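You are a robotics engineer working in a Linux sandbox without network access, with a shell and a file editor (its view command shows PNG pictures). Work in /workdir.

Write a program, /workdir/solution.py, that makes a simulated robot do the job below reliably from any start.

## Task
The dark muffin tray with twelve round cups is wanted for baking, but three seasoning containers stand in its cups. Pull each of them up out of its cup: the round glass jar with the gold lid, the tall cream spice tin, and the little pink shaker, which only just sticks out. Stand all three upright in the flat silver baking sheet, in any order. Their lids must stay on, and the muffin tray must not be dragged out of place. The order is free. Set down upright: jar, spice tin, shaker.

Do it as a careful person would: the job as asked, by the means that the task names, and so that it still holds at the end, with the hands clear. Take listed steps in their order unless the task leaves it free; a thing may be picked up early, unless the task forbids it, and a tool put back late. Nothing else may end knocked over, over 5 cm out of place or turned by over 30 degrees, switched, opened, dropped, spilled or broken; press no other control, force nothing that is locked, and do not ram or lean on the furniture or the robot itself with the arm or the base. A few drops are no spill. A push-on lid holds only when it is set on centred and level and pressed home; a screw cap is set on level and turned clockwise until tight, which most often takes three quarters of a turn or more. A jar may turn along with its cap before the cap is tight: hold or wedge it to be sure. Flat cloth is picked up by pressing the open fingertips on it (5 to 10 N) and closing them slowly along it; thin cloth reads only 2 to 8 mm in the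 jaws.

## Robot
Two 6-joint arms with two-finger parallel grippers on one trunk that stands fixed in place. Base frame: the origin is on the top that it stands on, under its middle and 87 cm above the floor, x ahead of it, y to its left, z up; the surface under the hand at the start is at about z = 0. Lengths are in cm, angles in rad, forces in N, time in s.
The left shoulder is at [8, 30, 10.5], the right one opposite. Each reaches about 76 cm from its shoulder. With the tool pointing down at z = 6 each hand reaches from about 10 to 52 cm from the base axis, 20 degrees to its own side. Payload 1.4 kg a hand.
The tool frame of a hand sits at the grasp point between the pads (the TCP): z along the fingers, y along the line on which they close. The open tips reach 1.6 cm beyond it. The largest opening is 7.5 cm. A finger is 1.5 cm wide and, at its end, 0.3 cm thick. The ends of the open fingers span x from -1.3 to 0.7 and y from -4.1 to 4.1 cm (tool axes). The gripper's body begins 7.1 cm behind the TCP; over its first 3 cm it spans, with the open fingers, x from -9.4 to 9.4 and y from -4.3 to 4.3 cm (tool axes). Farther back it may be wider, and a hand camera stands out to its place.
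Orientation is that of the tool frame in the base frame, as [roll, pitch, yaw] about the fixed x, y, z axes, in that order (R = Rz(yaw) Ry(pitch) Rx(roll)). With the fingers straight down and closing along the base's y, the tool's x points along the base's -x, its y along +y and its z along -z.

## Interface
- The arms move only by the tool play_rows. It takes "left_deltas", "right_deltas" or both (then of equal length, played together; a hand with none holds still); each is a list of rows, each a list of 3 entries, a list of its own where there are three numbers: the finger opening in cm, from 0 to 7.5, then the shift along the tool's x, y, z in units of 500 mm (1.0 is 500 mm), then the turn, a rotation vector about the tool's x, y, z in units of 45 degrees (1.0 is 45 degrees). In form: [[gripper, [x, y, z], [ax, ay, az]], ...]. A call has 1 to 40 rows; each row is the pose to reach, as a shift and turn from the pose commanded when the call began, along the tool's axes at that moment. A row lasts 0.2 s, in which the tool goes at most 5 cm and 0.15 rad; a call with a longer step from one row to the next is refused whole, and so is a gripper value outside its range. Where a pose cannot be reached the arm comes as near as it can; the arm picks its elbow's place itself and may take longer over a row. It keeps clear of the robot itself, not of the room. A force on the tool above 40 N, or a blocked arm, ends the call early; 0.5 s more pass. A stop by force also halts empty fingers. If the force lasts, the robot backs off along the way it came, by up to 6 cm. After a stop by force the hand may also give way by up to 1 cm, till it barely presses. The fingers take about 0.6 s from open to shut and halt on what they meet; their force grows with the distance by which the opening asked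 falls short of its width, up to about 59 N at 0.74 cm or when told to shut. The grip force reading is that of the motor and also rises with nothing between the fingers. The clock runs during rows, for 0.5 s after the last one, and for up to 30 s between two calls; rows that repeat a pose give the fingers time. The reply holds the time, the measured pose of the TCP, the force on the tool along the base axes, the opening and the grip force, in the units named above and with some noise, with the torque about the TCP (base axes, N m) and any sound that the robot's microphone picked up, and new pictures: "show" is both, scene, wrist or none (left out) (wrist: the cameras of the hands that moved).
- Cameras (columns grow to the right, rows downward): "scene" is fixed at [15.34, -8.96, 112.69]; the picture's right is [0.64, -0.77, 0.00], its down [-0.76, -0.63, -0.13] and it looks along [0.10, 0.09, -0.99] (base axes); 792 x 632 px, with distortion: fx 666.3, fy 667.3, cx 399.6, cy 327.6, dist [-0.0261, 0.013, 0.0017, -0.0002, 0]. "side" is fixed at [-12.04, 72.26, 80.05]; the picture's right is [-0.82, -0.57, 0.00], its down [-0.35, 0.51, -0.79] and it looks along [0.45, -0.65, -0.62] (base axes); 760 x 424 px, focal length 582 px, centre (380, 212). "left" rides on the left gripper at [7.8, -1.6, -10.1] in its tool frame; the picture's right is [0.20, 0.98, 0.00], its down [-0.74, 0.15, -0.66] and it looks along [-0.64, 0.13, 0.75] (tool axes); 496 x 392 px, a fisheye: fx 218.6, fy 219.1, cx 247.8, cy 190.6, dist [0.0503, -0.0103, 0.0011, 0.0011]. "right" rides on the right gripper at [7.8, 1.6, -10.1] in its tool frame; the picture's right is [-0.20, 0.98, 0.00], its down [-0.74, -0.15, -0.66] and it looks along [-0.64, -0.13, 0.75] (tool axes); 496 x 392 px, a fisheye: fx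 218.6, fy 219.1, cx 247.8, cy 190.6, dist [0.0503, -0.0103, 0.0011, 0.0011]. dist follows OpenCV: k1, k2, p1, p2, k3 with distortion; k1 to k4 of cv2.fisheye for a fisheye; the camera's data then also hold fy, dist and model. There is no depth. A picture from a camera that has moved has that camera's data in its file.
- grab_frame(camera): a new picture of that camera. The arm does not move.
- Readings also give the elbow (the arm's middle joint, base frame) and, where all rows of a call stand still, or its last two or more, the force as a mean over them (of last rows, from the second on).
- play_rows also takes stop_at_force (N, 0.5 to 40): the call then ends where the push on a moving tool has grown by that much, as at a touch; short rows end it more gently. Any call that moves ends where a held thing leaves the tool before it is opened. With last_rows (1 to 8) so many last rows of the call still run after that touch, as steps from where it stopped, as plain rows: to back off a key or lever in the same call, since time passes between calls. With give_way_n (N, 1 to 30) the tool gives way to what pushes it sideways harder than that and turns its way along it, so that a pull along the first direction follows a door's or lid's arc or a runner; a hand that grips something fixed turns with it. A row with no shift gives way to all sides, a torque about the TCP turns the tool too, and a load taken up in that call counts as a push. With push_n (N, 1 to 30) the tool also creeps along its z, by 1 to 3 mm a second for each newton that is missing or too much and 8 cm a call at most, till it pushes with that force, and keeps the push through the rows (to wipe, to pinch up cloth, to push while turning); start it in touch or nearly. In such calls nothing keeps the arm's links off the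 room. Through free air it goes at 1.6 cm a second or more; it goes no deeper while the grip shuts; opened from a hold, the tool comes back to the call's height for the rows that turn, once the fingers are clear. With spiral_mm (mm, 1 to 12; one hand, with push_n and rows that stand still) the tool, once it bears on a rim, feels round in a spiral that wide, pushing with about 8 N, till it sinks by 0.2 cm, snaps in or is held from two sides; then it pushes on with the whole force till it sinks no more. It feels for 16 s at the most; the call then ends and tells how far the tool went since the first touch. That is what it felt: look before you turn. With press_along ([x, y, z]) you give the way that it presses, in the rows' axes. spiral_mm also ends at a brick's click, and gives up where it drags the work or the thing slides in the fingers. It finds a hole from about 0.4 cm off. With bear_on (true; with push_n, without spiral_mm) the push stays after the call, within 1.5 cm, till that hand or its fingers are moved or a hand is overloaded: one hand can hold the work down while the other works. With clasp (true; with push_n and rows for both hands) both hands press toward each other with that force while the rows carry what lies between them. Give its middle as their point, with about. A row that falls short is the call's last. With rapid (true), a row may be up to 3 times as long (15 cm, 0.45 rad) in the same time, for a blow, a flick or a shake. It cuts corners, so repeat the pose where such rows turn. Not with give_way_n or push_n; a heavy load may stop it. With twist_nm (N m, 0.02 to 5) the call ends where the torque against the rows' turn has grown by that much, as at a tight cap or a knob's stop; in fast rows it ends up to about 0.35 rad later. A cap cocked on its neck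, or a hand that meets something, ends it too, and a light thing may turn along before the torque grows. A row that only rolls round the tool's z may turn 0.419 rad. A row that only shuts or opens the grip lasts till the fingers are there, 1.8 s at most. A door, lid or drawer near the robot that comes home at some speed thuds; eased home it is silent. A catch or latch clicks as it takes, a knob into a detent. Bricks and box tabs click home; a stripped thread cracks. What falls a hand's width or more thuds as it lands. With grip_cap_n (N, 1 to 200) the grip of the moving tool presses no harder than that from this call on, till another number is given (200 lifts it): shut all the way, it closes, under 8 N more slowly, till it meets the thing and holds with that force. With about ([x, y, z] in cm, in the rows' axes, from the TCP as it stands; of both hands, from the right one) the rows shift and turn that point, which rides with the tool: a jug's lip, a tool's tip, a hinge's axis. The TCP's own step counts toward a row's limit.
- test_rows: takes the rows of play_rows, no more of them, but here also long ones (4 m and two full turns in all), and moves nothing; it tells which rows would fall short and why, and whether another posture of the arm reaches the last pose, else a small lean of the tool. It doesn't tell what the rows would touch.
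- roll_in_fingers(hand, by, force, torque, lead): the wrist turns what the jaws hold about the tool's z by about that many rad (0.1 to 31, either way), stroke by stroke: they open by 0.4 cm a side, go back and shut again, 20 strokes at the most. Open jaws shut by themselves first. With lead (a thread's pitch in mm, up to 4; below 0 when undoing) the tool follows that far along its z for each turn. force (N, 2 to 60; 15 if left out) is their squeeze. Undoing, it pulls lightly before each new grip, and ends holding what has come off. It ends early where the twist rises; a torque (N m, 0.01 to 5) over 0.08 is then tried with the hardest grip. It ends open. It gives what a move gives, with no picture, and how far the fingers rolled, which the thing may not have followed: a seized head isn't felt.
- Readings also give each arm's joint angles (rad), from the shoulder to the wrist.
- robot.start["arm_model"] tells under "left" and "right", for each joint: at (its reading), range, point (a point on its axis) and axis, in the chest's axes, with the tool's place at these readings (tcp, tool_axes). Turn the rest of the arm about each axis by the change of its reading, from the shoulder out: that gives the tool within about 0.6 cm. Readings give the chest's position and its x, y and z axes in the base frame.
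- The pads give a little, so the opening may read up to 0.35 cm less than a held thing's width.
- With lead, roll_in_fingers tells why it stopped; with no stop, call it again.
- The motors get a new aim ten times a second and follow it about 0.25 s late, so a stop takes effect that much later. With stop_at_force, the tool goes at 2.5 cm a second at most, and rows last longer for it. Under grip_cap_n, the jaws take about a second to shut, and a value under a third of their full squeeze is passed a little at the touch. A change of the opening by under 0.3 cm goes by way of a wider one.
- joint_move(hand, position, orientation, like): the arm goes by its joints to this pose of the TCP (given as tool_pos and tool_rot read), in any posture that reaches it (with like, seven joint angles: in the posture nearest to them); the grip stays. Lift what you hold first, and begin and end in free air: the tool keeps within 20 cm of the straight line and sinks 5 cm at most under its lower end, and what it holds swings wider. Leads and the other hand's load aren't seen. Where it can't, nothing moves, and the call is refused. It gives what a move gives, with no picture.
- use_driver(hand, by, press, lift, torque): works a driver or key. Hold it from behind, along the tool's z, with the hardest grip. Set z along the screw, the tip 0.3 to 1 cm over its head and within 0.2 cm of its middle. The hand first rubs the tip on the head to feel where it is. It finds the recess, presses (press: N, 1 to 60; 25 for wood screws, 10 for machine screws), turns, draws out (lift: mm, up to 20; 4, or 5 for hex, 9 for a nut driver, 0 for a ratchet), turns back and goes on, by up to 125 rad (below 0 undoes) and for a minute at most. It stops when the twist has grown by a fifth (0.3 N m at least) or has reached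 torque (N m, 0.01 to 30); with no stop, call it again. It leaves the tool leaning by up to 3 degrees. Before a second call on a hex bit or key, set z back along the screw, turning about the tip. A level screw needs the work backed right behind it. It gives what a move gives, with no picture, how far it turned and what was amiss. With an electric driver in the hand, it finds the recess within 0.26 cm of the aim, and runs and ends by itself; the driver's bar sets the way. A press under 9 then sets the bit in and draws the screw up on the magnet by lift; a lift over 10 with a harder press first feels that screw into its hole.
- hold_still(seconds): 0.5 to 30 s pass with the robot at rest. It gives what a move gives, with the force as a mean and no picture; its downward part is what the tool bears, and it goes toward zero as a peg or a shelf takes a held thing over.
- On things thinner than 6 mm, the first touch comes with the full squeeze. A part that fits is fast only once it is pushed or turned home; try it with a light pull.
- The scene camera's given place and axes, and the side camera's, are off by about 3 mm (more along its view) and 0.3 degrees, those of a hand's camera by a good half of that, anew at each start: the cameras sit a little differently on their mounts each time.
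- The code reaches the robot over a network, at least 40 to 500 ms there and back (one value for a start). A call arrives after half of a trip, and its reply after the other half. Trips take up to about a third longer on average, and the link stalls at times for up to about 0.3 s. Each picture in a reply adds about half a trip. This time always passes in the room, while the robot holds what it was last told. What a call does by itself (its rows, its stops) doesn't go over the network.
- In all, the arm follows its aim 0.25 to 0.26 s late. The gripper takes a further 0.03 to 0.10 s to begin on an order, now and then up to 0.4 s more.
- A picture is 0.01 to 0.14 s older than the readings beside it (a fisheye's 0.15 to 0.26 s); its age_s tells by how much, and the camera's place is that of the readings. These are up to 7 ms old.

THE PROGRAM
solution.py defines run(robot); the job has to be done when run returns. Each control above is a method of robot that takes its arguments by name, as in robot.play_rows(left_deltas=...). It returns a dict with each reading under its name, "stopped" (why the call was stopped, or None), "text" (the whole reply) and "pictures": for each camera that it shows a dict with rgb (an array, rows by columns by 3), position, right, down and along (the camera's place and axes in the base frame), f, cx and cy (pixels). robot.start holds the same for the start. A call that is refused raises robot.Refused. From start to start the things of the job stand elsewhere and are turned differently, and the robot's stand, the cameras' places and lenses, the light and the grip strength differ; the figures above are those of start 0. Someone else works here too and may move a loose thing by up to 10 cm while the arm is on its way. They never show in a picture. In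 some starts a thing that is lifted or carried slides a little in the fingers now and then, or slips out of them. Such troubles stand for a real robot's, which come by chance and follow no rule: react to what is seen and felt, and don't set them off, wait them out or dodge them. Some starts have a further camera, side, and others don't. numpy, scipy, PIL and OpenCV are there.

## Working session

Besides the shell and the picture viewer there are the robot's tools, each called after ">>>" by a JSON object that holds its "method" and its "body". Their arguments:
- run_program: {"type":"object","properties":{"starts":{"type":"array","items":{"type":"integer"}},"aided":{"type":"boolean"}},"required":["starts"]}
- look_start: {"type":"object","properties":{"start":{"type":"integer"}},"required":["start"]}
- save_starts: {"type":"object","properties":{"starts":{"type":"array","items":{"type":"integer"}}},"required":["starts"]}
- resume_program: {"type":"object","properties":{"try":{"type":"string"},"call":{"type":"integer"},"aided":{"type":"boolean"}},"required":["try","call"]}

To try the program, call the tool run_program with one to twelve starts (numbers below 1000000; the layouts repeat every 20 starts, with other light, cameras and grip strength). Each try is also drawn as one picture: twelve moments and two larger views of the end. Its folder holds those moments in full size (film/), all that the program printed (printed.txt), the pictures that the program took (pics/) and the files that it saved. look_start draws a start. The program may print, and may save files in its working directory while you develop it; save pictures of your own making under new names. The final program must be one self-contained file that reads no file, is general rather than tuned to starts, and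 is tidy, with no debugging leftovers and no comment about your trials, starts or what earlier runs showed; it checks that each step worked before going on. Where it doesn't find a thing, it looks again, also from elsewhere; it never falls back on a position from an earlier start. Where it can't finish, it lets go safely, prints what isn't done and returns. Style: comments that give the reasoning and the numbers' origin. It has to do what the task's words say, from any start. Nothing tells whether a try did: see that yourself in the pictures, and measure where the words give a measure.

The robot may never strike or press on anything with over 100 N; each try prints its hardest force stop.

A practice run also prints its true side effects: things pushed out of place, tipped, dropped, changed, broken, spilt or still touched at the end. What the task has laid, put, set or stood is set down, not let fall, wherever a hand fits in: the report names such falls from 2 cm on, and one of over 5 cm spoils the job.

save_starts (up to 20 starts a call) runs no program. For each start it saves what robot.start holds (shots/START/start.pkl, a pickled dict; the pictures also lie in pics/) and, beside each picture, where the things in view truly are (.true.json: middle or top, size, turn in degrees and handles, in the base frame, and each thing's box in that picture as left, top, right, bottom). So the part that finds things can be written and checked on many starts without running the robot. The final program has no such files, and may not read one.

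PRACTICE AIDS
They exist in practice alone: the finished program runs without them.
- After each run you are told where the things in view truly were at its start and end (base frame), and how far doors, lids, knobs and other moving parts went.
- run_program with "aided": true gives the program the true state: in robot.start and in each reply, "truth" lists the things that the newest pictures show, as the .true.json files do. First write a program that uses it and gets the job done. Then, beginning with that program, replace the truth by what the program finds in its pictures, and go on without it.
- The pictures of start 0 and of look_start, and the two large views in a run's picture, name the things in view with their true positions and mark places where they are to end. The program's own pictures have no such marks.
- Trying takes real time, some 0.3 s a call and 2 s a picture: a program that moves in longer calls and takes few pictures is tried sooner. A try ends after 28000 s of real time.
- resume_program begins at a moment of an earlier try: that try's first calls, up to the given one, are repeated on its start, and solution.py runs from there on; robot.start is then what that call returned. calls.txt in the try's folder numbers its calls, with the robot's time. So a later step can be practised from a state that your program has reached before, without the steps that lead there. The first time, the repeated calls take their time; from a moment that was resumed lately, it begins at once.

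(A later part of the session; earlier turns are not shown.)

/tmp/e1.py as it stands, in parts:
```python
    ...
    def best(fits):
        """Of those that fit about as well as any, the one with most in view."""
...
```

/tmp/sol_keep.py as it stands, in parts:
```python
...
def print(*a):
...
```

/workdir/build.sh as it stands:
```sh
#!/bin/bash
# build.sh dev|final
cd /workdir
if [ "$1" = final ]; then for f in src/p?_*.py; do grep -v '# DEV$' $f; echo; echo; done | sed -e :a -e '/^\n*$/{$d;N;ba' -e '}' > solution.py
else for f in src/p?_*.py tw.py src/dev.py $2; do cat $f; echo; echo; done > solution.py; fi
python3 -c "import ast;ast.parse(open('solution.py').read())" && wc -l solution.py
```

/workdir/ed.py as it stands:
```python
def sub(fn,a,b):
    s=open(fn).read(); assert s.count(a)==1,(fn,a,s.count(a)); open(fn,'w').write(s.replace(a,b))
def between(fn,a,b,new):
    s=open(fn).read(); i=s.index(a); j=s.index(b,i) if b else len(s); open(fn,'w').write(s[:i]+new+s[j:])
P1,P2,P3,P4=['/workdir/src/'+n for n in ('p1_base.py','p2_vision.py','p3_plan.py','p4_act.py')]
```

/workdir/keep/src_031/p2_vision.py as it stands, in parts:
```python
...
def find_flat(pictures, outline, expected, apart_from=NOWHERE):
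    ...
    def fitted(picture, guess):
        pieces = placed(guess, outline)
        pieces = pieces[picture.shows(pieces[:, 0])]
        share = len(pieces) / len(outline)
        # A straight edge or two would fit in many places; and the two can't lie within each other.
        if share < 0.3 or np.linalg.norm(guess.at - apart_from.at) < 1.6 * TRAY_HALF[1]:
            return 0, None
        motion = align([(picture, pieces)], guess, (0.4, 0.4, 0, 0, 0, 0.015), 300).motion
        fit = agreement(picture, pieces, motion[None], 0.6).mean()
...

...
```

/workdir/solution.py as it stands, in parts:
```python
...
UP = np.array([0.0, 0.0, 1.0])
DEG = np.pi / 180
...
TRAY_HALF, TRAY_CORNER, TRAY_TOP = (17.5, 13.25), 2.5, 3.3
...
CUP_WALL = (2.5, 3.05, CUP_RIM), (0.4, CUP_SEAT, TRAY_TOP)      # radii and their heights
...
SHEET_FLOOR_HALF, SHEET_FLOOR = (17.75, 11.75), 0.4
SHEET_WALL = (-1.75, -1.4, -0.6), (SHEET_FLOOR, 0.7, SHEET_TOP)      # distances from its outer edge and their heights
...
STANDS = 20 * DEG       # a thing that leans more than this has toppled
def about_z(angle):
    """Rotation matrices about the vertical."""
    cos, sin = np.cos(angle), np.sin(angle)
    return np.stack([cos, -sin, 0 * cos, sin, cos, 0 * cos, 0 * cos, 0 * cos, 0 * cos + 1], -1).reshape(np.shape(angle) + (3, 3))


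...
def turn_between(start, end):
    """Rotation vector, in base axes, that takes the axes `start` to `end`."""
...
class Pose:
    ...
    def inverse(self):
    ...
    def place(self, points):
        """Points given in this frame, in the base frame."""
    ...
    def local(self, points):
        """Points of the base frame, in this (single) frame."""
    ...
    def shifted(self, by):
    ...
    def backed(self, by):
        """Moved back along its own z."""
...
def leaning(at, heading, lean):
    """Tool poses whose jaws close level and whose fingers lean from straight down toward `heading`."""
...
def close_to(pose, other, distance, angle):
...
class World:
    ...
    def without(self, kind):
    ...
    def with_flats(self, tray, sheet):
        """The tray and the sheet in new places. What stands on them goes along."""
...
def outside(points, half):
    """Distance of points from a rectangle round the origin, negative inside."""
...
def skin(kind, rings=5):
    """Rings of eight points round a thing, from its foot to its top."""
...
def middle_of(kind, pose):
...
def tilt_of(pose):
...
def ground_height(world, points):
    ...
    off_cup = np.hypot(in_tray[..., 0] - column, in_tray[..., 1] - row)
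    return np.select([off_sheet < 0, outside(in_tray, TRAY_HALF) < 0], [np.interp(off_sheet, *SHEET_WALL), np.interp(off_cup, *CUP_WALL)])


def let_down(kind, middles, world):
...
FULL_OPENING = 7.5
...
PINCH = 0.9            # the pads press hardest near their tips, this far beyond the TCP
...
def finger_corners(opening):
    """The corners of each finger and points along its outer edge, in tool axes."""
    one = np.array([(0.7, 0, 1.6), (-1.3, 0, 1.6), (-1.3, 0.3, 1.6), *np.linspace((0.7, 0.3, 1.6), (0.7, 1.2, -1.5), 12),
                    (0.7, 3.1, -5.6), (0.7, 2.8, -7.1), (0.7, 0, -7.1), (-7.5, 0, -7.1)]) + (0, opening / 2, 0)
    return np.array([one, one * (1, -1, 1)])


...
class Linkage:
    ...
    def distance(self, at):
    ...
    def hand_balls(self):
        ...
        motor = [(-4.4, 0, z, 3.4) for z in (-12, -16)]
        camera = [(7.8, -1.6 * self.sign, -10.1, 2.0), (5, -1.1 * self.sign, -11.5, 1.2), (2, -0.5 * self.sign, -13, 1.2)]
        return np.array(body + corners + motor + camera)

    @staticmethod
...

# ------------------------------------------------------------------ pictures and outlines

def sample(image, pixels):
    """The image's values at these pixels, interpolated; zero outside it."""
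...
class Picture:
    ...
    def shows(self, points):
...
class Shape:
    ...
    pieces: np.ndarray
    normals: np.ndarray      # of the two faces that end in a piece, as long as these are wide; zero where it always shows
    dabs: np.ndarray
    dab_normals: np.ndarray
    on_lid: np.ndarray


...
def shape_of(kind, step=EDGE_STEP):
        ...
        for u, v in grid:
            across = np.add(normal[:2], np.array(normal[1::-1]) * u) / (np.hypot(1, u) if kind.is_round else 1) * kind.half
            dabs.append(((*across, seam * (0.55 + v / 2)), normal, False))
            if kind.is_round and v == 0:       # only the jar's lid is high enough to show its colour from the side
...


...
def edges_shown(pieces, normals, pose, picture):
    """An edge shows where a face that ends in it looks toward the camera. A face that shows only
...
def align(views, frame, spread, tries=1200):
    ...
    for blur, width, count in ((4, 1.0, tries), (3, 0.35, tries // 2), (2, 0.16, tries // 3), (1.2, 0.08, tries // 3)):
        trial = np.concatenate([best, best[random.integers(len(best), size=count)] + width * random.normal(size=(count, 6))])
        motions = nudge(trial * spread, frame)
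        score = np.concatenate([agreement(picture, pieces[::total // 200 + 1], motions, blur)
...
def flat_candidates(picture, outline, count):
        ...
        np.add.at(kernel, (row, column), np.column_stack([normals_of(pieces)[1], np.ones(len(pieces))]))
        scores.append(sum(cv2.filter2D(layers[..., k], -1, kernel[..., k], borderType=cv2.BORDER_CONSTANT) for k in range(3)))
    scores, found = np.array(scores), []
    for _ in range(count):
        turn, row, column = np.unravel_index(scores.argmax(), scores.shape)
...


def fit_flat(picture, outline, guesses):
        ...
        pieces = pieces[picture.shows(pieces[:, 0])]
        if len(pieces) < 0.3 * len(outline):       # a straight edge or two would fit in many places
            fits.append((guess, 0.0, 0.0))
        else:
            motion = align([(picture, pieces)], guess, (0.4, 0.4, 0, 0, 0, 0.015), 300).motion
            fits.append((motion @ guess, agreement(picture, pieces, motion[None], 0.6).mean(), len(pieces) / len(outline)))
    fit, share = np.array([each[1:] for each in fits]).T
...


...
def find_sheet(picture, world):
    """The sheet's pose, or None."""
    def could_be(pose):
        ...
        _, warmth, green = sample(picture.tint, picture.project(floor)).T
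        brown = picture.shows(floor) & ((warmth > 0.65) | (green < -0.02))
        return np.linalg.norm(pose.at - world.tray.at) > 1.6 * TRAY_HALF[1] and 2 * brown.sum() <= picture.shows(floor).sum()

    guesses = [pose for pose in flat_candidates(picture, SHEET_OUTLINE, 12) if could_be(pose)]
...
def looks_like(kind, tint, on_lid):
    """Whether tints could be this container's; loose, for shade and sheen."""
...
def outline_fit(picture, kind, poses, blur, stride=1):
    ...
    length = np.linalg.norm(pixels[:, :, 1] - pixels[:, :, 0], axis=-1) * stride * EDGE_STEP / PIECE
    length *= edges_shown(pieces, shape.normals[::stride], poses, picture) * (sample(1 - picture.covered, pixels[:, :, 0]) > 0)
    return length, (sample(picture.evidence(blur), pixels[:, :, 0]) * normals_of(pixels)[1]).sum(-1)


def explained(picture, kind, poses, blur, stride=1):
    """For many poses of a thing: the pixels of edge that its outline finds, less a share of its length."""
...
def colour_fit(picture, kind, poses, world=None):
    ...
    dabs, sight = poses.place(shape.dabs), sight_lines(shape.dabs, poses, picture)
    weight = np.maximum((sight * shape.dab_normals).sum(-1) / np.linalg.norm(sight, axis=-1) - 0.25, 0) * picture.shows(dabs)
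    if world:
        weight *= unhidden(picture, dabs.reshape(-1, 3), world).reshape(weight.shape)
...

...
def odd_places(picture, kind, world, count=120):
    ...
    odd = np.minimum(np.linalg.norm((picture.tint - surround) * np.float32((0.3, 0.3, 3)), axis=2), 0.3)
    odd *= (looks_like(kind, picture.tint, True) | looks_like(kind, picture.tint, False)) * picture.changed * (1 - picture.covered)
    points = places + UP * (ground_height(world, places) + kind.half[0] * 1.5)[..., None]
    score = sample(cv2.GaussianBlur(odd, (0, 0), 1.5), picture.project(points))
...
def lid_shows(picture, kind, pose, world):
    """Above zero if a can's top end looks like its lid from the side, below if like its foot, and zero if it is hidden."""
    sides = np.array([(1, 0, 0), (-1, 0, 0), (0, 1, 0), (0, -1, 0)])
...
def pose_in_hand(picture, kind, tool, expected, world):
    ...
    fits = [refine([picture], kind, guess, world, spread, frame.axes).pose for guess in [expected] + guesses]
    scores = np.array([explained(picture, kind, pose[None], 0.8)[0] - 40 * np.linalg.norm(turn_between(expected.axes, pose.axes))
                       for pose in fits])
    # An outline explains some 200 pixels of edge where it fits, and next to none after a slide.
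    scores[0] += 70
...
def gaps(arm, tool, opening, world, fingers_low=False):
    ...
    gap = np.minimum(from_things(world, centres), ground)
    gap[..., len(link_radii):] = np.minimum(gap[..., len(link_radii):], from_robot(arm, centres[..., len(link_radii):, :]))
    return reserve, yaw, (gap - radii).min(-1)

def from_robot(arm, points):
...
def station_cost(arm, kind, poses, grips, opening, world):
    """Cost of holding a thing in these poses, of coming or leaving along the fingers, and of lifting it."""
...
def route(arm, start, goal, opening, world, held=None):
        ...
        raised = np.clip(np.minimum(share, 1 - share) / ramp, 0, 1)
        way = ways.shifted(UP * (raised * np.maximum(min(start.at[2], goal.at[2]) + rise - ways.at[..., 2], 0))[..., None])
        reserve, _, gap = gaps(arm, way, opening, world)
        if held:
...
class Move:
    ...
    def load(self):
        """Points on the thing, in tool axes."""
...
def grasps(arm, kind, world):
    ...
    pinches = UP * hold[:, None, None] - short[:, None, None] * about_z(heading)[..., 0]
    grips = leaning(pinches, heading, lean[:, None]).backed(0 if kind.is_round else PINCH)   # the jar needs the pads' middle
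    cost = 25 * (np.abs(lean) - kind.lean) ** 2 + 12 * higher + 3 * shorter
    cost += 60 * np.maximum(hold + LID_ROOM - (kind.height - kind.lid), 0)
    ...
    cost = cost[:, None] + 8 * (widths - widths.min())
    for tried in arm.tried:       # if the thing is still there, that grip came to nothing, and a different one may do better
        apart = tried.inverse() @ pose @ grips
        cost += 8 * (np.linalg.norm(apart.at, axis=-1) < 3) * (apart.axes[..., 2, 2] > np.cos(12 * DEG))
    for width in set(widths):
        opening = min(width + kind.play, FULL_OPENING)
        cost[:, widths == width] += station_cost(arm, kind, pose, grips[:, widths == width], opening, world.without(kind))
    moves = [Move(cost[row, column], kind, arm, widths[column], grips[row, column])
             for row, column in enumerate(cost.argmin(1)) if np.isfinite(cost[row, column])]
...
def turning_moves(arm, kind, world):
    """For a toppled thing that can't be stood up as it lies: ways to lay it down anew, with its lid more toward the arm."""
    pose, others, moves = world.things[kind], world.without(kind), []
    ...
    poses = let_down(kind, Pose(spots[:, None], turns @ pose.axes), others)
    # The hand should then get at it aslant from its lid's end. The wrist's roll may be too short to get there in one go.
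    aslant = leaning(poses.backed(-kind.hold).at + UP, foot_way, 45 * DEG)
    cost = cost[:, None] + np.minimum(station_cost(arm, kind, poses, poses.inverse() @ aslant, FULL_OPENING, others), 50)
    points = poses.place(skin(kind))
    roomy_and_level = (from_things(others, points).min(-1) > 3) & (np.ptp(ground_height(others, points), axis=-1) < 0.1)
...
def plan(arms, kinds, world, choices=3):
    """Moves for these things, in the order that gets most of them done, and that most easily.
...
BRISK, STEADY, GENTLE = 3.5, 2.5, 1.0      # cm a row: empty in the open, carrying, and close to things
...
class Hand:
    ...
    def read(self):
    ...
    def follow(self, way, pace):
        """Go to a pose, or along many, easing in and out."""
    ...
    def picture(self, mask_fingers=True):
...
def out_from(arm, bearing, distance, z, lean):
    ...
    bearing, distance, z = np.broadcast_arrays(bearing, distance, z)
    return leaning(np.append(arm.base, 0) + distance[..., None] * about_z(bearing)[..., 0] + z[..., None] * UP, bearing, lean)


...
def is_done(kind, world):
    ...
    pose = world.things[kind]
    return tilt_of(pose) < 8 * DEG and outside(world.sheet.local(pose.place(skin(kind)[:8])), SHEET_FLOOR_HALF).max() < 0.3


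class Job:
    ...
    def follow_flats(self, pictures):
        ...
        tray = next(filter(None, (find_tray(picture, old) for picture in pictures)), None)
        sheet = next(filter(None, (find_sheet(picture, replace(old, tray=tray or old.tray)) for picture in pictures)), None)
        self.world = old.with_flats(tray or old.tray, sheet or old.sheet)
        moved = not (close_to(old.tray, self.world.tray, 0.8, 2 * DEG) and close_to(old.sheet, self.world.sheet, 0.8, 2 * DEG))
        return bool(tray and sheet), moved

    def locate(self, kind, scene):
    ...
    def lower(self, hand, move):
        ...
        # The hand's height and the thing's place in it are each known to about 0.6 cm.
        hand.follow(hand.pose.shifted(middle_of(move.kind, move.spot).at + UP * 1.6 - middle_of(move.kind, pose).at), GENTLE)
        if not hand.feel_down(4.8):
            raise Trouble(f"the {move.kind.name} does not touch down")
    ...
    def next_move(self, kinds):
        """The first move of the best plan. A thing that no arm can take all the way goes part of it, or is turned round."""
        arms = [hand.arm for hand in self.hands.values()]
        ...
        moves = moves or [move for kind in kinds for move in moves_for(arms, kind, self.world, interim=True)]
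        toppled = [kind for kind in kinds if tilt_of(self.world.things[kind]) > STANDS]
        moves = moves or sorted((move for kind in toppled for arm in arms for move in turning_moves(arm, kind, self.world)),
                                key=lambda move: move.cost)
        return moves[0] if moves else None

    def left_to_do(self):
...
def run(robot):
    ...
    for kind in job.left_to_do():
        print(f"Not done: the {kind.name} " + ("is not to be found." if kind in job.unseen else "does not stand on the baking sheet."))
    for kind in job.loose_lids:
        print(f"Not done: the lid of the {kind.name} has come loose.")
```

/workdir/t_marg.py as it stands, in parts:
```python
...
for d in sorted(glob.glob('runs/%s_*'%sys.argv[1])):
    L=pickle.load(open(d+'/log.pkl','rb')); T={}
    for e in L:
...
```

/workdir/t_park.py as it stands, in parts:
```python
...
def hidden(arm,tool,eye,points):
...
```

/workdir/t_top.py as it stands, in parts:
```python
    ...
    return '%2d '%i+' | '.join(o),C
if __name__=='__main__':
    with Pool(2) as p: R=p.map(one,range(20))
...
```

```bash
cd /workdir; export OMP_NUM_THREADS=1; cat > /tmp/e6.py <<'EOF'
import sys; sys.path.insert(0,'/workdir')
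from ed import *
sub(P1,'''    cos, sin = np.cos(angle), np.sin(angle)
    return np.stack([cos, -sin, 0 * cos, sin, cos, 0 * cos, 0 * cos, 0 * cos, 0 * cos + 1], -1).reshape(np.shape(angle) + (3, 3))
''','''    cos, sin, zero = np.cos(angle), np.sin(angle), np.zeros(np.shape(angle))
    return np.stack([cos, -sin, zero, sin, cos, zero, zero, zero, zero + 1], -1).reshape(np.shape(angle) + (3, 3))
''')
sub(P1,'''    return np.select([off_sheet < 0, outside(in_tray, TRAY_HALF) < 0], [np.interp(off_sheet, *SHEET_WALL), np.interp(off_cup, *CUP_WALL)])
''','''    return np.select([off_sheet < 0, outside(in_tray, TRAY_HALF) < 0],
                     [np.interp(off_sheet, *SHEET_WALL), np.interp(off_cup, *CUP_WALL)])
''')
sub(P1,'''    one = np.array([(0.7, 0, 1.6), (-1.3, 0, 1.6), (-1.3, 0.3, 1.6), *np.linspace((0.7, 0.3, 1.6), (0.7, 1.2, -1.5), 12),
''','''    edge = np.linspace((0.7, 0.3, 1.6), (0.7, 1.2, -1.5), 12)
    one = np.array([(0.7, 0, 1.6), (-1.3, 0, 1.6), (-1.3, 0.3, 1.6), *edge,
''')
sub(P1,'''        camera = [(7.8, -1.6 * self.sign, -10.1, 2.0), (5, -1.1 * self.sign, -11.5, 1.2), (2, -0.5 * self.sign, -13, 1.2)]
        return np.array(body + corners + motor + camera)
''','''        camera = [(7.8, -1.6 * self.sign, -10.1, 2.0)]
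        stalk = [(5, -1.1 * self.sign, -11.5, 1.2), (2, -0.5 * self.sign, -13, 1.2)]
        return np.array(body + corners + motor + camera + stalk)
''')
sub(P2,'''    normals: np.ndarray      # of the two faces that end in a piece, as long as these are wide; zero where it always shows
''','''    normals: np.ndarray      # of the two faces that end in a piece, times their widths; zero where it always shows
''')
sub(P2,'''            across = np.add(normal[:2], np.array(normal[1::-1]) * u) / (np.hypot(1, u) if kind.is_round else 1) * kind.half
''','''            across = np.add(normal[:2], np.array(normal[1::-1]) * u) * kind.half
            across /= np.hypot(1, u) if kind.is_round else 1
''')
sub(P2,'''        trial = np.concatenate([best, best[random.integers(len(best), size=count)] + width * random.normal(size=(count, 6))])
''','''        scattered = best[random.integers(len(best), size=count)] + width * random.normal(size=(count, 6))
        trial = np.concatenate([best, scattered])
''')
sub(P2,'''        scores.append(sum(cv2.filter2D(layers[..., k], -1, kernel[..., k], borderType=cv2.BORDER_CONSTANT) for k in range(3)))
''','''        scores.append(sum(cv2.filter2D(layers[..., k], -1, kernel[..., k], borderType=cv2.BORDER_CONSTANT)
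                          for k in range(3)))
''')
sub(P2,'''        if len(pieces) < 0.3 * len(outline):       # a straight edge or two would fit in many places
''','''        share = len(pieces) / len(outline)
        if share < 0.3:       # a straight edge or two would fit in many places
''')
sub(P2,'0.6).mean(), len(pieces) / len(outline)))','0.6).mean(), share))')
sub(P2,'''        brown = picture.shows(floor) & ((warmth > 0.65) | (green < -0.02))
        return np.linalg.norm(pose.at - world.tray.at) > 1.6 * TRAY_HALF[1] and 2 * brown.sum() <= picture.shows(floor).sum()
''','''        brown = ((warmth > 0.65) | (green < -0.02))[picture.shows(floor)]
        return np.linalg.norm(pose.at - world.tray.at) > 1.6 * TRAY_HALF[1] and 2 * brown.sum() <= len(brown)
''')
sub(P2,'''    length *= edges_shown(pieces, shape.normals[::stride], poses, picture) * (sample(1 - picture.covered, pixels[:, :, 0]) > 0)
''','''    length *= edges_shown(pieces, shape.normals[::stride], poses, picture)
    length *= sample(1 - picture.covered, pixels[:, :, 0]) > 0
''')
sub(P2,'''    weight = np.maximum((sight * shape.dab_normals).sum(-1) / np.linalg.norm(sight, axis=-1) - 0.25, 0) * picture.shows(dabs)
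''','''    squareness = (sight * shape.dab_normals).sum(-1) / np.linalg.norm(sight, axis=-1)
    weight = np.maximum(squareness - 0.25, 0) * picture.shows(dabs)
''')
sub(P2,'''    odd *= (looks_like(kind, picture.tint, True) | looks_like(kind, picture.tint, False)) * picture.changed * (1 - picture.covered)
''','''    odd *= looks_like(kind, picture.tint, True) | looks_like(kind, picture.tint, False)
    odd *= picture.changed * (1 - picture.covered)
''')
sub(P2,'''"""Above zero if a can's top end looks like its lid from the side, below if like its foot, and zero if it is hidden."""''',
'''"""Above zero if a can's top end looks like its lid from the side, below if like its foot, and zero if hidden."""''')
sub(P2,'''    scores = np.array([explained(picture, kind, pose[None], 0.8)[0] - 40 * np.linalg.norm(turn_between(expected.axes, pose.axes))
                       for pose in fits])
''','''    swings = np.array([np.linalg.norm(turn_between(expected.axes, pose.axes)) for pose in fits])
    scores = np.array([explained(picture, kind, pose[None], 0.8)[0] for pose in fits]) - 40 * swings
''')
sub(P3,'''    gap[..., len(link_radii):] = np.minimum(gap[..., len(link_radii):], from_robot(arm, centres[..., len(link_radii):, :]))
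''','''    of_hand = slice(len(link_radii), None)
    gap[..., of_hand] = np.minimum(gap[..., of_hand], from_robot(arm, centres[..., of_hand, :]))
''')
sub(P3,'''        way = ways.shifted(UP * (raised * np.maximum(min(start.at[2], goal.at[2]) + rise - ways.at[..., 2], 0))[..., None])
''','''        top = min(start.at[2], goal.at[2]) + rise
        way = ways.shifted(UP * (raised * np.maximum(top - ways.at[..., 2], 0))[..., None])
''')
sub(P3,'''    grips = leaning(pinches, heading, lean[:, None]).backed(0 if kind.is_round else PINCH)   # the jar needs the pads' middle
''','''    # The round jar needs the pads' middle, and the cans their tips.
    grips = leaning(pinches, heading, lean[:, None]).backed(0 if kind.is_round else PINCH)
''')
sub(P3,'''    for tried in arm.tried:       # if the thing is still there, that grip came to nothing, and a different one may do better
''','''    # If the thing is still where a grip was tried, that grip came to nothing, and a different one may do better.
    for tried in arm.tried:
''')
sub(P3,'''        opening = min(width + kind.play, FULL_OPENING)
        cost[:, widths == width] += station_cost(arm, kind, pose, grips[:, widths == width], opening, world.without(kind))
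''','''        opening, these = min(width + kind.play, FULL_OPENING), widths == width
        cost[:, these] += station_cost(arm, kind, pose, grips[:, these], opening, world.without(kind))
''')
sub(P3,'''"""For a toppled thing that can't be stood up as it lies: ways to lay it down anew, with its lid more toward the arm."""''',
'''"""For a toppled thing that can't be stood up as it lies: ways to lay it down anew, its lid toward the arm."""''')
sub(P3,'''    # The hand should then get at it aslant from its lid's end. The wrist's roll may be too short to get there in one go.
    aslant = leaning(poses.backed(-kind.hold).at + UP, foot_way, 45 * DEG)
    cost = cost[:, None] + np.minimum(station_cost(arm, kind, poses, poses.inverse() @ aslant, FULL_OPENING, others), 50)
''','''    # The hand should then get at it aslant from its lid's end. The wrist's roll may be too short for that in one go.
    aslant = poses.inverse() @ leaning(poses.backed(-kind.hold).at + UP, foot_way, 45 * DEG)
    cost = cost[:, None] + np.minimum(station_cost(arm, kind, poses, aslant, FULL_OPENING, others), 50)
''')
sub(P4,'''    return leaning(np.append(arm.base, 0) + distance[..., None] * about_z(bearing)[..., 0] + z[..., None] * UP, bearing, lean)
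''','''    at = np.append(arm.base, 0) + distance[..., None] * about_z(bearing)[..., 0] + z[..., None] * UP
    return leaning(at, bearing, lean)
''')
sub(P4,'''    return tilt_of(pose) < 8 * DEG and outside(world.sheet.local(pose.place(skin(kind)[:8])), SHEET_FLOOR_HALF).max() < 0.3
''','''    foot = world.sheet.local(pose.place(skin(kind)[:8]))
    return tilt_of(pose) < 8 * DEG and outside(foot, SHEET_FLOOR_HALF).max() < 0.3
''')
sub(P4,'''        sheet = next(filter(None, (find_sheet(picture, replace(old, tray=tray or old.tray)) for picture in pictures)), None)
        self.world = old.with_flats(tray or old.tray, sheet or old.sheet)
        moved = not (close_to(old.tray, self.world.tray, 0.8, 2 * DEG) and close_to(old.sheet, self.world.sheet, 0.8, 2 * DEG))
        return bool(tray and sheet), moved
''','''        beside = replace(old, tray=tray or old.tray)
        sheet = next(filter(None, (find_sheet(picture, beside) for picture in pictures)), None)
        new = self.world = old.with_flats(tray or old.tray, sheet or old.sheet)
        moved = not (close_to(old.tray, new.tray, 0.8, 2 * DEG) and close_to(old.sheet, new.sheet, 0.8, 2 * DEG))
        return bool(tray and sheet), moved
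''')
sub(P4,'''        hand.follow(hand.pose.shifted(middle_of(move.kind, move.spot).at + UP * 1.6 - middle_of(move.kind, pose).at), GENTLE)
''','''        over = middle_of(move.kind, move.spot).at + UP * 1.6
        hand.follow(hand.pose.shifted(over - middle_of(move.kind, pose).at), GENTLE)
''')
sub(P4,'''"""The first move of the best plan. A thing that no arm can take all the way goes part of it, or is turned round."""''',
'''"""The first move of the best plan. What no arm can take all the way goes part of it, or is turned round."""''')
sub(P4,'''        toppled = [kind for kind in kinds if tilt_of(self.world.things[kind]) > STANDS]
        moves = moves or sorted((move for kind in toppled for arm in arms for move in turning_moves(arm, kind, self.world)),
                                key=lambda move: move.cost)
        return moves[0] if moves else None
''','''        if moves:
            return moves[0]
        toppled = [kind for kind in kinds if tilt_of(self.world.things[kind]) > STANDS]
        turns = [move for kind in toppled for arm in arms for move in turning_moves(arm, kind, self.world)]
        return min(turns, key=lambda move: move.cost, default=None)
''')
sub(P4,'''        print(f"Not done: the {kind.name} " + ("is not to be found." if kind in job.unseen else "does not stand on the baking sheet."))
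''','''        reason = "is not to be found" if kind in job.unseen else "does not stand on the baking sheet"
        print(f"Not done: the {kind.name} {reason}.")
''')
EOF
python3 /tmp/e6.py; ./build.sh final; awk 'length>120' solution.py | wc -l
# replay logged tries through the final file: the commands must come out the same
cat > t_replay.py <<'EOF'
import sys,pickle,cv2,numpy as np,importlib.util
from multiprocessing import Pool
sp=importlib.util.spec_from_file_location('sol','/workdir/solution.py'); sol=importlib.util.module_from_spec(sp); sys.modules['sol']=sol; sp.loader.exec_module(sol)
class Fake:
    class Refused(Exception): pass
    def __init__(s,d): s.L=pickle.load(open(d+'/log.pkl','rb')); s.i=0; s.worst=0; s.start=s.un(s.L[0][2])
    def un(s,r): return {**{k:v for k,v in r.items() if k!='truth'},'pictures':{k:{**p,'rgb':cv2.imdecode(p['rgb'],1)} for k,p in r['pictures'].items()}}
    def __getattr__(s,name):
        def call(**kw):
            s.i+=1; n,old,r,_=s.L[s.i]; assert n==name and old.keys()==kw.keys(),(s.i,name,n)
            for k in kw:
                if k.endswith('deltas'): s.worst=max(s.worst,50*np.abs(np.subtract(kw[k][-1][1],old[k][-1][1])).max())
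            return s.un(r)
        return call
def one(d):
    f=Fake(d); sol.run(f); return d,f.i,len(f.L)-1,'worst %.4f cm'%f.worst
if __name__=='__main__':
    with Pool(2) as P:
        for r in P.imap(one,sys.argv[1:]): print(*r)
EOF
time python3 t_replay.py runs/036_start172 runs/036_start161 runs/036_start178 runs/036_start185
```

```text
1809 solution.py
0
Trouble: the jar has slid down too far to be carried on.
Trouble: the jar has slid down too far to be carried on.
Trouble: the jar has slid down too far to be carried on.
runs/036_start172 147 147 worst 0.0000 cm
runs/036_start161 106 106 worst 0.0000 cm
runs/036_start178 122 122 worst 0.0000 cm
runs/036_start185 94 94 worst 0.0000 cm
real	2m49.703s
user	5m27.694s
sys	0m2.264s
```

```bash
cd /workdir && cp solution.py keep/sol_final.py && grep -nE "\bdev\b|DEV|truth|open\(|pickle" solution.py | head; wc -l solution.py; python3 -c "import ast;ast.parse(open('solution.py').read())"
```

```text
1809 solution.py
```

>>> {"method": "run_program", "body": {"starts": [186,187,188,189,190,191,192,193,194,195,196,197]}}

```text
start 186: the program ran to its end; ended at 245 s after 96 calls; force stops 0; side effects: none; picture: runs/037_start186/film.png
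truly, at the start (base frame, cm): clove jar middle [32.4, -6.0, 7.9], turned 180.0 degrees; baking sheet top [36.9, 30.0, 0.4], turned -8.0 degrees; flowered spice tin middle [48.9, -14.0, 7.5], turned -180.0 degrees; salt shaker middle [40.6, 2.0, 2.5], turned 180.0 degrees; baking tray middle [36.9, 30.0, 0.9], turned -8.0 degrees; spice tin lid middle [48.9, -14.0, 12.4], turned -180.0 degrees; muffin tin middle [40.6, -10.0, 1.6], turned -90.0 degrees; clove jar lid middle [32.6, -6.0, 12.4], turned 180.0 degrees; salt shaker lid middle [40.6, 2.0, 4.9], turned 180.0 degrees
truly, at the end (base frame, cm): clove jar middle [36.6, 25.3, 5.3], turned -142.0 degrees; baking sheet top [36.9, 30.0, 0.4], turned -8.0 degrees; flowered spice tin middle [24.0, 25.4, 5.0], turned -107.0 degrees; salt shaker middle [28.5, 33.6, 2.5], turned -143.0 degrees; salt shaker lid middle [28.5, 33.6, 4.9], turned -143.0 degrees; spice tin lid middle [24.0, 25.4, 9.8], turned -107.0 degrees; clove jar lid middle [36.6, 25.3, 9.8], turned -142.0 degrees; baking tray middle [36.9, 30.0, 0.9], turned -8.0 degrees

start 187: the program ran to its end; ended at 262 s after 104 calls; force stops 0; side effects: none; picture: runs/037_start187/film.png
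truly, at the start (base frame, cm): clove jar middle [21.8, -17.1, 7.9], turned 180.0 degrees; baking sheet top [36.7, 24.8, 0.4], turned -19.0 degrees; flowered spice tin middle [38.3, -25.1, 7.5], turned -180.0 degrees; salt shaker middle [30.0, -9.1, 2.5], turned 180.0 degrees; spice tin lid middle [38.3, -25.1, 12.4], turned -180.0 degrees; baking tray middle [36.7, 24.8, 0.9], turned -19.0 degrees; muffin tin middle [30.0, -21.1, 1.6], turned -90.0 degrees; clove jar lid middle [22.0, -17.1, 12.4], turned 180.0 degrees; salt shaker lid middle [30.0, -9.1, 4.9], turned 180.0 degrees
truly, at the end (base frame, cm): clove jar middle [38.3, 26.4, 5.3], turned -111.0 degrees; baking sheet top [36.7, 24.8, 0.4], turned -19.0 degrees; flowered spice tin middle [25.7, 24.2, 5.0], turned -111.0 degrees; salt shaker middle [39.0, 15.9, 2.5], turned -158.0 degrees; spice tin lid middle [25.7, 24.2, 9.8], turned -111.0 degrees; clove jar lid middle [38.3, 26.4, 9.8], turned -111.0 degrees

start 188: the program ran to its end; ended at 250 s after 97 calls; force stops 0; side effects: none; picture: runs/037_start188/film.png
truly, at the start (base frame, cm): clove jar middle [34.5, -6.0, 7.9], turned 180.0 degrees; baking sheet top [42.0, 31.8, 0.4], turned -180.0 degrees; flowered spice tin middle [51.0, -14.0, 7.5], turned -180.0 degrees; salt shaker middle [42.7, 2.0, 2.5], turned 180.0 degrees; baking tray middle [42.0, 31.8, 0.9], turned -180.0 degrees; spice tin lid middle [51.0, -14.0, 12.4], turned -180.0 degrees; muffin tin middle [42.7, -10.0, 1.6], turned -90.0 degrees; clove jar lid middle [34.7, -6.0, 12.4], turned 180.0 degrees; salt shaker lid middle [42.7, 2.0, 4.9], turned 180.0 degrees
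truly, at the end (base frame, cm): clove jar middle [42.4, 31.6, 5.3], turned -121.0 degrees; baking sheet top [42.0, 31.8, 0.4], turned -180.0 degrees; flowered spice tin middle [31.8, 27.8, 5.0], turned -116.0 degrees; salt shaker middle [30.9, 36.9, 2.5], turned -136.0 degrees; salt shaker lid middle [30.9, 36.9, 4.9], turned -136.0 degrees; spice tin lid middle [31.8, 27.8, 9.8], turned -116.0 degrees; clove jar lid middle [42.4, 31.6, 9.8], turned -121.0 degrees

start 189: the program ran to its end; ended at 266 s after 96 calls; force stops 0; side effects: none; picture: runs/037_start189/film.png
truly, at the start (base frame, cm): clove jar middle [41.9, 11.0, 7.9], turned 0.0 degrees; baking sheet top [33.5, -32.2, 0.4], turned 2.0 degrees; flowered spice tin middle [25.4, 19.0, 7.5], turned 0.0 degrees; salt shaker middle [33.7, 3.0, 2.5], turned 0.0 degrees; baking tray middle [33.5, -32.2, 0.9], turned 2.0 degrees; spice tin lid middle [25.4, 19.0, 12.4], turned 0.0 degrees; clove jar lid middle [41.7, 11.0, 12.4], turned 0.0 degrees; muffin tin middle [33.7, 15.0, 1.6], turned 90.0 degrees; salt shaker lid middle [33.7, 3.0, 4.9], turned 0.0 degrees
truly, at the end (base frame, cm): clove jar middle [34.0, -34.0, 5.3], turned -83.0 degrees; baking sheet top [33.5, -32.2, 0.4], turned 2.0 degrees; flowered spice tin middle [23.5, -28.0, 5.0], turned -76.0 degrees; salt shaker middle [38.1, -24.4, 2.5], turned -35.0 degrees; spice tin lid middle [23.5, -28.0, 9.8], turned -76.0 degrees; clove jar lid middle [34.0, -34.0, 9.8], turned -83.0 degrees; baking tray middle [33.5, -32.2, 0.9], turned 2.0 degrees

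start 190: the program ran to its end; ended at 258 s after 99 calls; force stops 0; side effects: none; picture: runs/037_start190/film.png
truly, at the start (base frame, cm): clove jar middle [21.8, 13.3, 7.9], turned 180.0 degrees; baking sheet top [41.3, 52.7, 0.4], turned -136.0 degrees; flowered spice tin middle [38.3, 5.3, 7.5], turned -180.0 degrees; salt shaker middle [30.0, 21.3, 2.5], turned 180.0 degrees; salt shaker lid middle [30.0, 21.3, 4.9], turned 180.0 degrees; clove jar lid middle [22.0, 13.3, 12.4], turned 180.0 degrees; spice tin lid middle [38.3, 5.3, 12.4], turned -180.0 degrees; muffin tin middle [30.0, 9.3, 1.6], turned -90.0 degrees; baking tray middle [41.3, 52.7, 0.9], turned -136.0 degrees
truly, at the end (base frame, cm): clove jar middle [42.9, 54.0, 5.3], turned -96.0 degrees; baking sheet top [41.3, 52.7, 0.4], turned -136.0 degrees; flowered spice tin middle [32.2, 46.6, 5.0], turned -148.0 degrees; salt shaker middle [36.4, 37.7, 2.5], turned 164.0 degrees; spice tin lid middle [32.2, 46.6, 9.8], turned -148.0 degrees; clove jar lid middle [42.9, 54.0, 9.8], turned -96.0 degrees; salt shaker lid middle [36.4, 37.7, 4.9], turned 164.0 degrees; baking tray middle [41.3, 52.7, 0.9], turned -136.0 degrees

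start 191: the program ran to its end; ended at 230 s after 97 calls; force stops 0; side effects: none; picture: runs/037_start191/film.png
truly, at the start (base frame, cm): clove jar middle [35.1, -16.0, 7.9], turned 180.0 degrees; baking sheet top [34.9, 17.8, 0.4], turned 8.0 degrees; flowered spice tin middle [51.6, -24.0, 7.5], turned -180.0 degrees; salt shaker middle [43.3, -8.0, 2.5], turned 180.0 degrees; spice tin lid middle [51.6, -24.0, 12.4], turned -180.0 degrees; clove jar lid middle [35.3, -16.0, 12.4], turned 180.0 degrees; muffin tin middle [43.3, -20.0, 1.6], turned -90.0 degrees; baking tray middle [34.9, 17.8, 0.9], turned 8.0 degrees; salt shaker lid middle [43.3, -8.0, 4.9], turned 180.0 degrees
truly, at the end (base frame, cm): clove jar middle [35.7, 15.4, 5.3], turned -156.0 degrees; baking sheet top [34.9, 17.8, 0.4], turned 8.0 degrees; flowered spice tin middle [24.2, 20.6, 5.0], turned -126.0 degrees; salt shaker middle [24.5, 10.7, 2.5], turned -113.0 degrees; spice tin lid middle [24.2, 20.6, 9.8], turned -126.0 degrees

start 192: the program ran to its end; ended at 219 s after 89 calls; force stops 0; side effects: none; picture: runs/037_start192/film.png
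truly, at the start (base frame, cm): clove jar middle [30.1, -11.0, 7.9], turned 180.0 degrees; baking sheet top [36.0, 20.0, 0.4], turned -6.0 degrees; flowered spice tin middle [46.6, -19.0, 7.5], turned -180.0 degrees; salt shaker middle [38.3, -3.0, 2.5], turned 180.0 degrees; spice tin lid middle [46.6, -19.0, 12.4], turned -180.0 degrees; baking tray middle [36.0, 20.0, 0.9], turned -6.0 degrees; muffin tin middle [38.3, -15.0, 1.6], turned -90.0 degrees; clove jar lid middle [30.3, -11.0, 12.4], turned 180.0 degrees; salt shaker lid middle [38.3, -3.0, 4.9], turned 180.0 degrees
truly, at the end (base frame, cm): clove jar middle [26.0, 20.1, 5.3], turned -142.0 degrees; baking sheet top [36.0, 20.0, 0.4], turned -6.0 degrees; flowered spice tin middle [43.2, 19.3, 5.0], turned -129.0 degrees; salt shaker middle [35.7, 11.9, 2.5], turned -139.0 degrees; clove jar lid middle [26.0, 20.1, 9.8], turned -142.0 degrees

start 193: the program ran to its end; ended at 249 s after 96 calls; force stops 0; side effects: none; picture: runs/037_start193/film.png
truly, at the start (base frame, cm): clove jar middle [21.8, -31.0, 7.9], turned 180.0 degrees; baking sheet top [46.0, 1.1, 0.4], turned -179.0 degrees; flowered spice tin middle [38.3, -39.0, 7.5], turned -180.0 degrees; salt shaker middle [30.0, -23.0, 2.5], turned 180.0 degrees; spice tin lid middle [38.3, -39.0, 12.4], turned -180.0 degrees; salt shaker lid middle [30.0, -23.0, 4.9], turned 180.0 degrees; muffin tin middle [30.0, -35.0, 1.6], turned -90.0 degrees; clove jar lid middle [22.0, -31.0, 12.4], turned 180.0 degrees; baking tray middle [46.0, 1.1, 0.9], turned -179.0 degrees
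truly, at the end (base frame, cm): clove jar middle [36.2, 4.7, 5.3], turned -129.0 degrees; baking sheet top [46.0, 1.1, 0.4], turned -179.0 degrees; flowered spice tin middle [44.4, -4.0, 5.0], turned -147.0 degrees; salt shaker middle [32.5, -7.3, 2.5], turned -95.0 degrees; muffin tin middle [30.0, -35.0, 1.6], turned -90.0 degrees

start 194: the program ran to its end; ended at 256 s after 103 calls; force stops 0; side effects: none; picture: runs/037_start194/film.png
truly, at the start (base frame, cm): clove jar middle [25.5, -11.0, 7.9], turned 180.0 degrees; baking sheet top [38.5, 30.2, 0.4], turned -36.0 degrees; flowered spice tin middle [42.0, -19.0, 7.5], turned -180.0 degrees; salt shaker middle [33.7, -3.0, 2.5], turned 180.0 degrees; spice tin lid middle [42.0, -19.0, 12.4], turned -180.0 degrees; baking tray middle [38.5, 30.2, 0.9], turned -36.0 degrees; muffin tin middle [33.7, -15.0, 1.6], turned -90.0 degrees; clove jar lid middle [25.7, -11.0, 12.4], turned 180.0 degrees; salt shaker lid middle [33.7, -3.0, 4.9], turned 180.0 degrees
truly, at the end (base frame, cm): clove jar middle [37.4, 31.7, 5.3], turned -118.0 degrees; baking sheet top [38.5, 30.2, 0.4], turned -36.0 degrees; flowered spice tin middle [43.3, 22.1, 5.0], turned -126.0 degrees; salt shaker middle [26.5, 32.7, 2.5], turned -112.0 degrees; salt shaker lid middle [26.5, 32.7, 4.9], turned -112.0 degrees; clove jar lid middle [37.4, 31.7, 9.8], turned -118.0 degrees; baking tray middle [38.5, 30.2, 0.9], turned -36.0 degrees

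start 195: the program ran to its end; ended at 299 s after 103 calls; force stops 0; side effects: none; picture: runs/037_start195/film.png
truly, at the start (base frame, cm): clove jar middle [21.8, -24.9, 7.9], turned 180.0 degrees; baking sheet top [32.8, 20.8, 0.4], turned -117.0 degrees; flowered spice tin middle [38.3, -32.9, 7.5], turned -180.0 degrees; salt shaker middle [30.0, -16.9, 2.5], turned 180.0 degrees; spice tin lid middle [38.3, -32.9, 12.4], turned -180.0 degrees; salt shaker lid middle [30.0, -16.9, 4.9], turned 180.0 degrees; muffin tin middle [30.0, -28.9, 1.6], turned -90.0 degrees; baking tray middle [32.8, 20.8, 0.9], turned -117.0 degrees; clove jar lid middle [22.0, -24.9, 12.4], turned 180.0 degrees
truly, at the end (base frame, cm): clove jar middle [33.5, 22.1, 5.3], turned -158.0 degrees; baking sheet top [32.8, 20.8, 0.4], turned -117.0 degrees; flowered spice tin middle [27.1, 12.3, 5.0], turned -112.0 degrees; salt shaker middle [33.2, 4.7, 2.5], turned -112.0 degrees; muffin tin middle [30.0, -28.9, 1.6], turned -90.0 degrees; clove jar lid middle [33.5, 22.1, 9.8], turned -158.0 degrees

start 196: the program ran to its end; ended at 225 s after 88 calls; force stops 0; side effects: none; picture: runs/037_start196/film.png
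truly, at the start (base frame, cm): clove jar middle [26.0, -11.0, 7.9], turned 180.0 degrees; baking sheet top [28.7, 28.7, 0.4], turned -96.0 degrees; flowered spice tin middle [42.5, -19.0, 7.5], turned -180.0 degrees; salt shaker middle [34.2, -3.0, 2.5], turned 180.0 degrees; spice tin lid middle [42.5, -19.0, 12.4], turned -180.0 degrees; baking tray middle [28.7, 28.7, 0.9], turned -96.0 degrees; muffin tin middle [34.2, -15.0, 1.6], turned -90.0 degrees; clove jar lid middle [26.2, -11.0, 12.4], turned 180.0 degrees; salt shaker lid middle [34.2, -3.0, 4.9], turned 180.0 degrees
truly, at the end (base frame, cm): clove jar middle [26.2, 24.7, 5.3], turned -136.0 degrees; baking sheet top [28.7, 28.7, 0.4], turned -96.0 degrees; flowered spice tin middle [34.3, 15.6, 5.0], turned -122.0 degrees; salt shaker middle [19.7, 16.2, 2.5], turned 167.0 degrees; clove jar lid middle [26.2, 24.7, 9.8], turned -136.0 degrees; baking tray middle [28.7, 28.7, 0.9], turned -96.0 degrees

start 197: the program ran to its end; ended at 253 s after 96 calls; force stops 0; side effects: none; picture: runs/037_start197/film.png
truly, at the start (base frame, cm): clove jar middle [38.7, 11.0, 7.9], turned 0.0 degrees; baking sheet top [36.8, -28.6, 0.4], turned 136.0 degrees; flowered spice tin middle [22.2, 19.0, 7.5], turned 0.0 degrees; salt shaker middle [30.5, 3.0, 2.5], turned 0.0 degrees; baking tray middle [36.8, -28.6, 0.9], turned 136.0 degrees; clove jar lid middle [38.5, 11.0, 12.4], turned 0.0 degrees; spice tin lid middle [22.2, 19.0, 12.4], turned 0.0 degrees; muffin tin middle [30.5, 15.0, 1.6], turned 90.0 degrees; salt shaker lid middle [30.5, 3.0, 4.9], turned 0.0 degrees
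truly, at the end (base frame, cm): clove jar middle [37.6, -25.1, 5.3], turned -47.0 degrees; baking sheet top [36.8, -28.6, 0.4], turned 136.0 degrees; flowered spice tin middle [32.4, -14.7, 5.0], turned -60.0 degrees; salt shaker middle [25.8, -24.5, 2.5], turned 77.0 degrees; salt shaker lid middle [25.8, -24.5, 4.9], turned 77.0 degrees; clove jar lid middle [37.6, -25.1, 9.8], turned -47.0 degrees; baking tray middle [36.8, -28.6, 0.9], turned 136.0 degrees
```

```bash
cd /workdir && for s in 186 187 188 189 190 191 192 193 194 195 196 197; do echo "== $s"; cat runs/037_start$s/printed.txt; done; ls runs/037_start190; python3 - <<'E'
import json,glob
f=sorted(glob.glob('shots/*/pics/*scene*.true.json'))[0]
print(f); print(json.dumps(json.load(open(f)))[:2500])
E
```

```text
== 186
== 187
== 188
== 189
== 190
== 191
== 192
== 193
== 194
== 195
== 196
== 197
calls.txt
film
film.png
pics
printed.txt
solution.py
shots/0/pics/000_scene.true.json
{"time_s": 0.0, "things": [{"name": "clove jar", "centre": [21.8, -13.1, 7.9], "size": [6.2, 6.2, 9.7], "yaw": 180.0, "tilt": 3, "foot_top_z": [2.9, 12.9], "box": [427, 392, 454, 428]}, {"name": "baking sheet", "top": [39.0, 28.7, 0.4], "size": [35.5, 23.5], "yaw": 30.0}, {"name": "flowered spice tin", "centre": [38.3, -21.1, 7.5], "size": [5.0, 3.5, 9.1], "yaw": -180.0, "tilt": 0, "foot_top_z": [3.0, 12.1], "box": [531, 339, 558, 379]}, {"name": "salt shaker", "centre": [30.0, -5.1, 2.5], "size": [3.4, 2.8, 4.2], "yaw": 180.0, "tilt": 0, "foot_top_z": [0.4, 4.6], "box": [428, 326, 453, 352]}, {"name": "spice tin lid", "centre": [38.3, -21.1, 12.4], "size": [5.2, 3.7, 0.5], "yaw": -180.0, "tilt": 0, "foot_top_z": [12.1, 12.6], "box": [541, 335, 580, 376]}, {"name": "baking tray", "centre": [39.0, 28.7, 0.9], "size": [39.0, 27.0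, 1.8], "yaw": 30.0, "tilt": 0, "foot_top_z": [0.0, 1.8], "box": [226, 76, 416, 297]}, {"name": "muffin tin", "centre": [30.0, -17.1, 1.6], "size": [35.0, 26.5, 3.3], "yaw": -90.0, "tilt": 0, "foot_top_z": [0.0, 3.3], "box": [370, 264, 623, 505]}, {"name": "clove jar lid", "centre": [22.0, -13.1, 12.4], "size": [6.2, 6.2, 1.2], "yaw": 180.0, "tilt": 3, "foot_top_z": [11.7, 13.2], "box": [431, 384, 472, 425]}, {"name": "salt shaker lid", "centre": [30.0, -5.1, 4.9], "size": [3.4, 2.8, 0.5], "yaw": 180.0, "tilt": 0, "foot_top_z": [4.6, 5.1], "box": [428, 323, 454, 349]}]}
```

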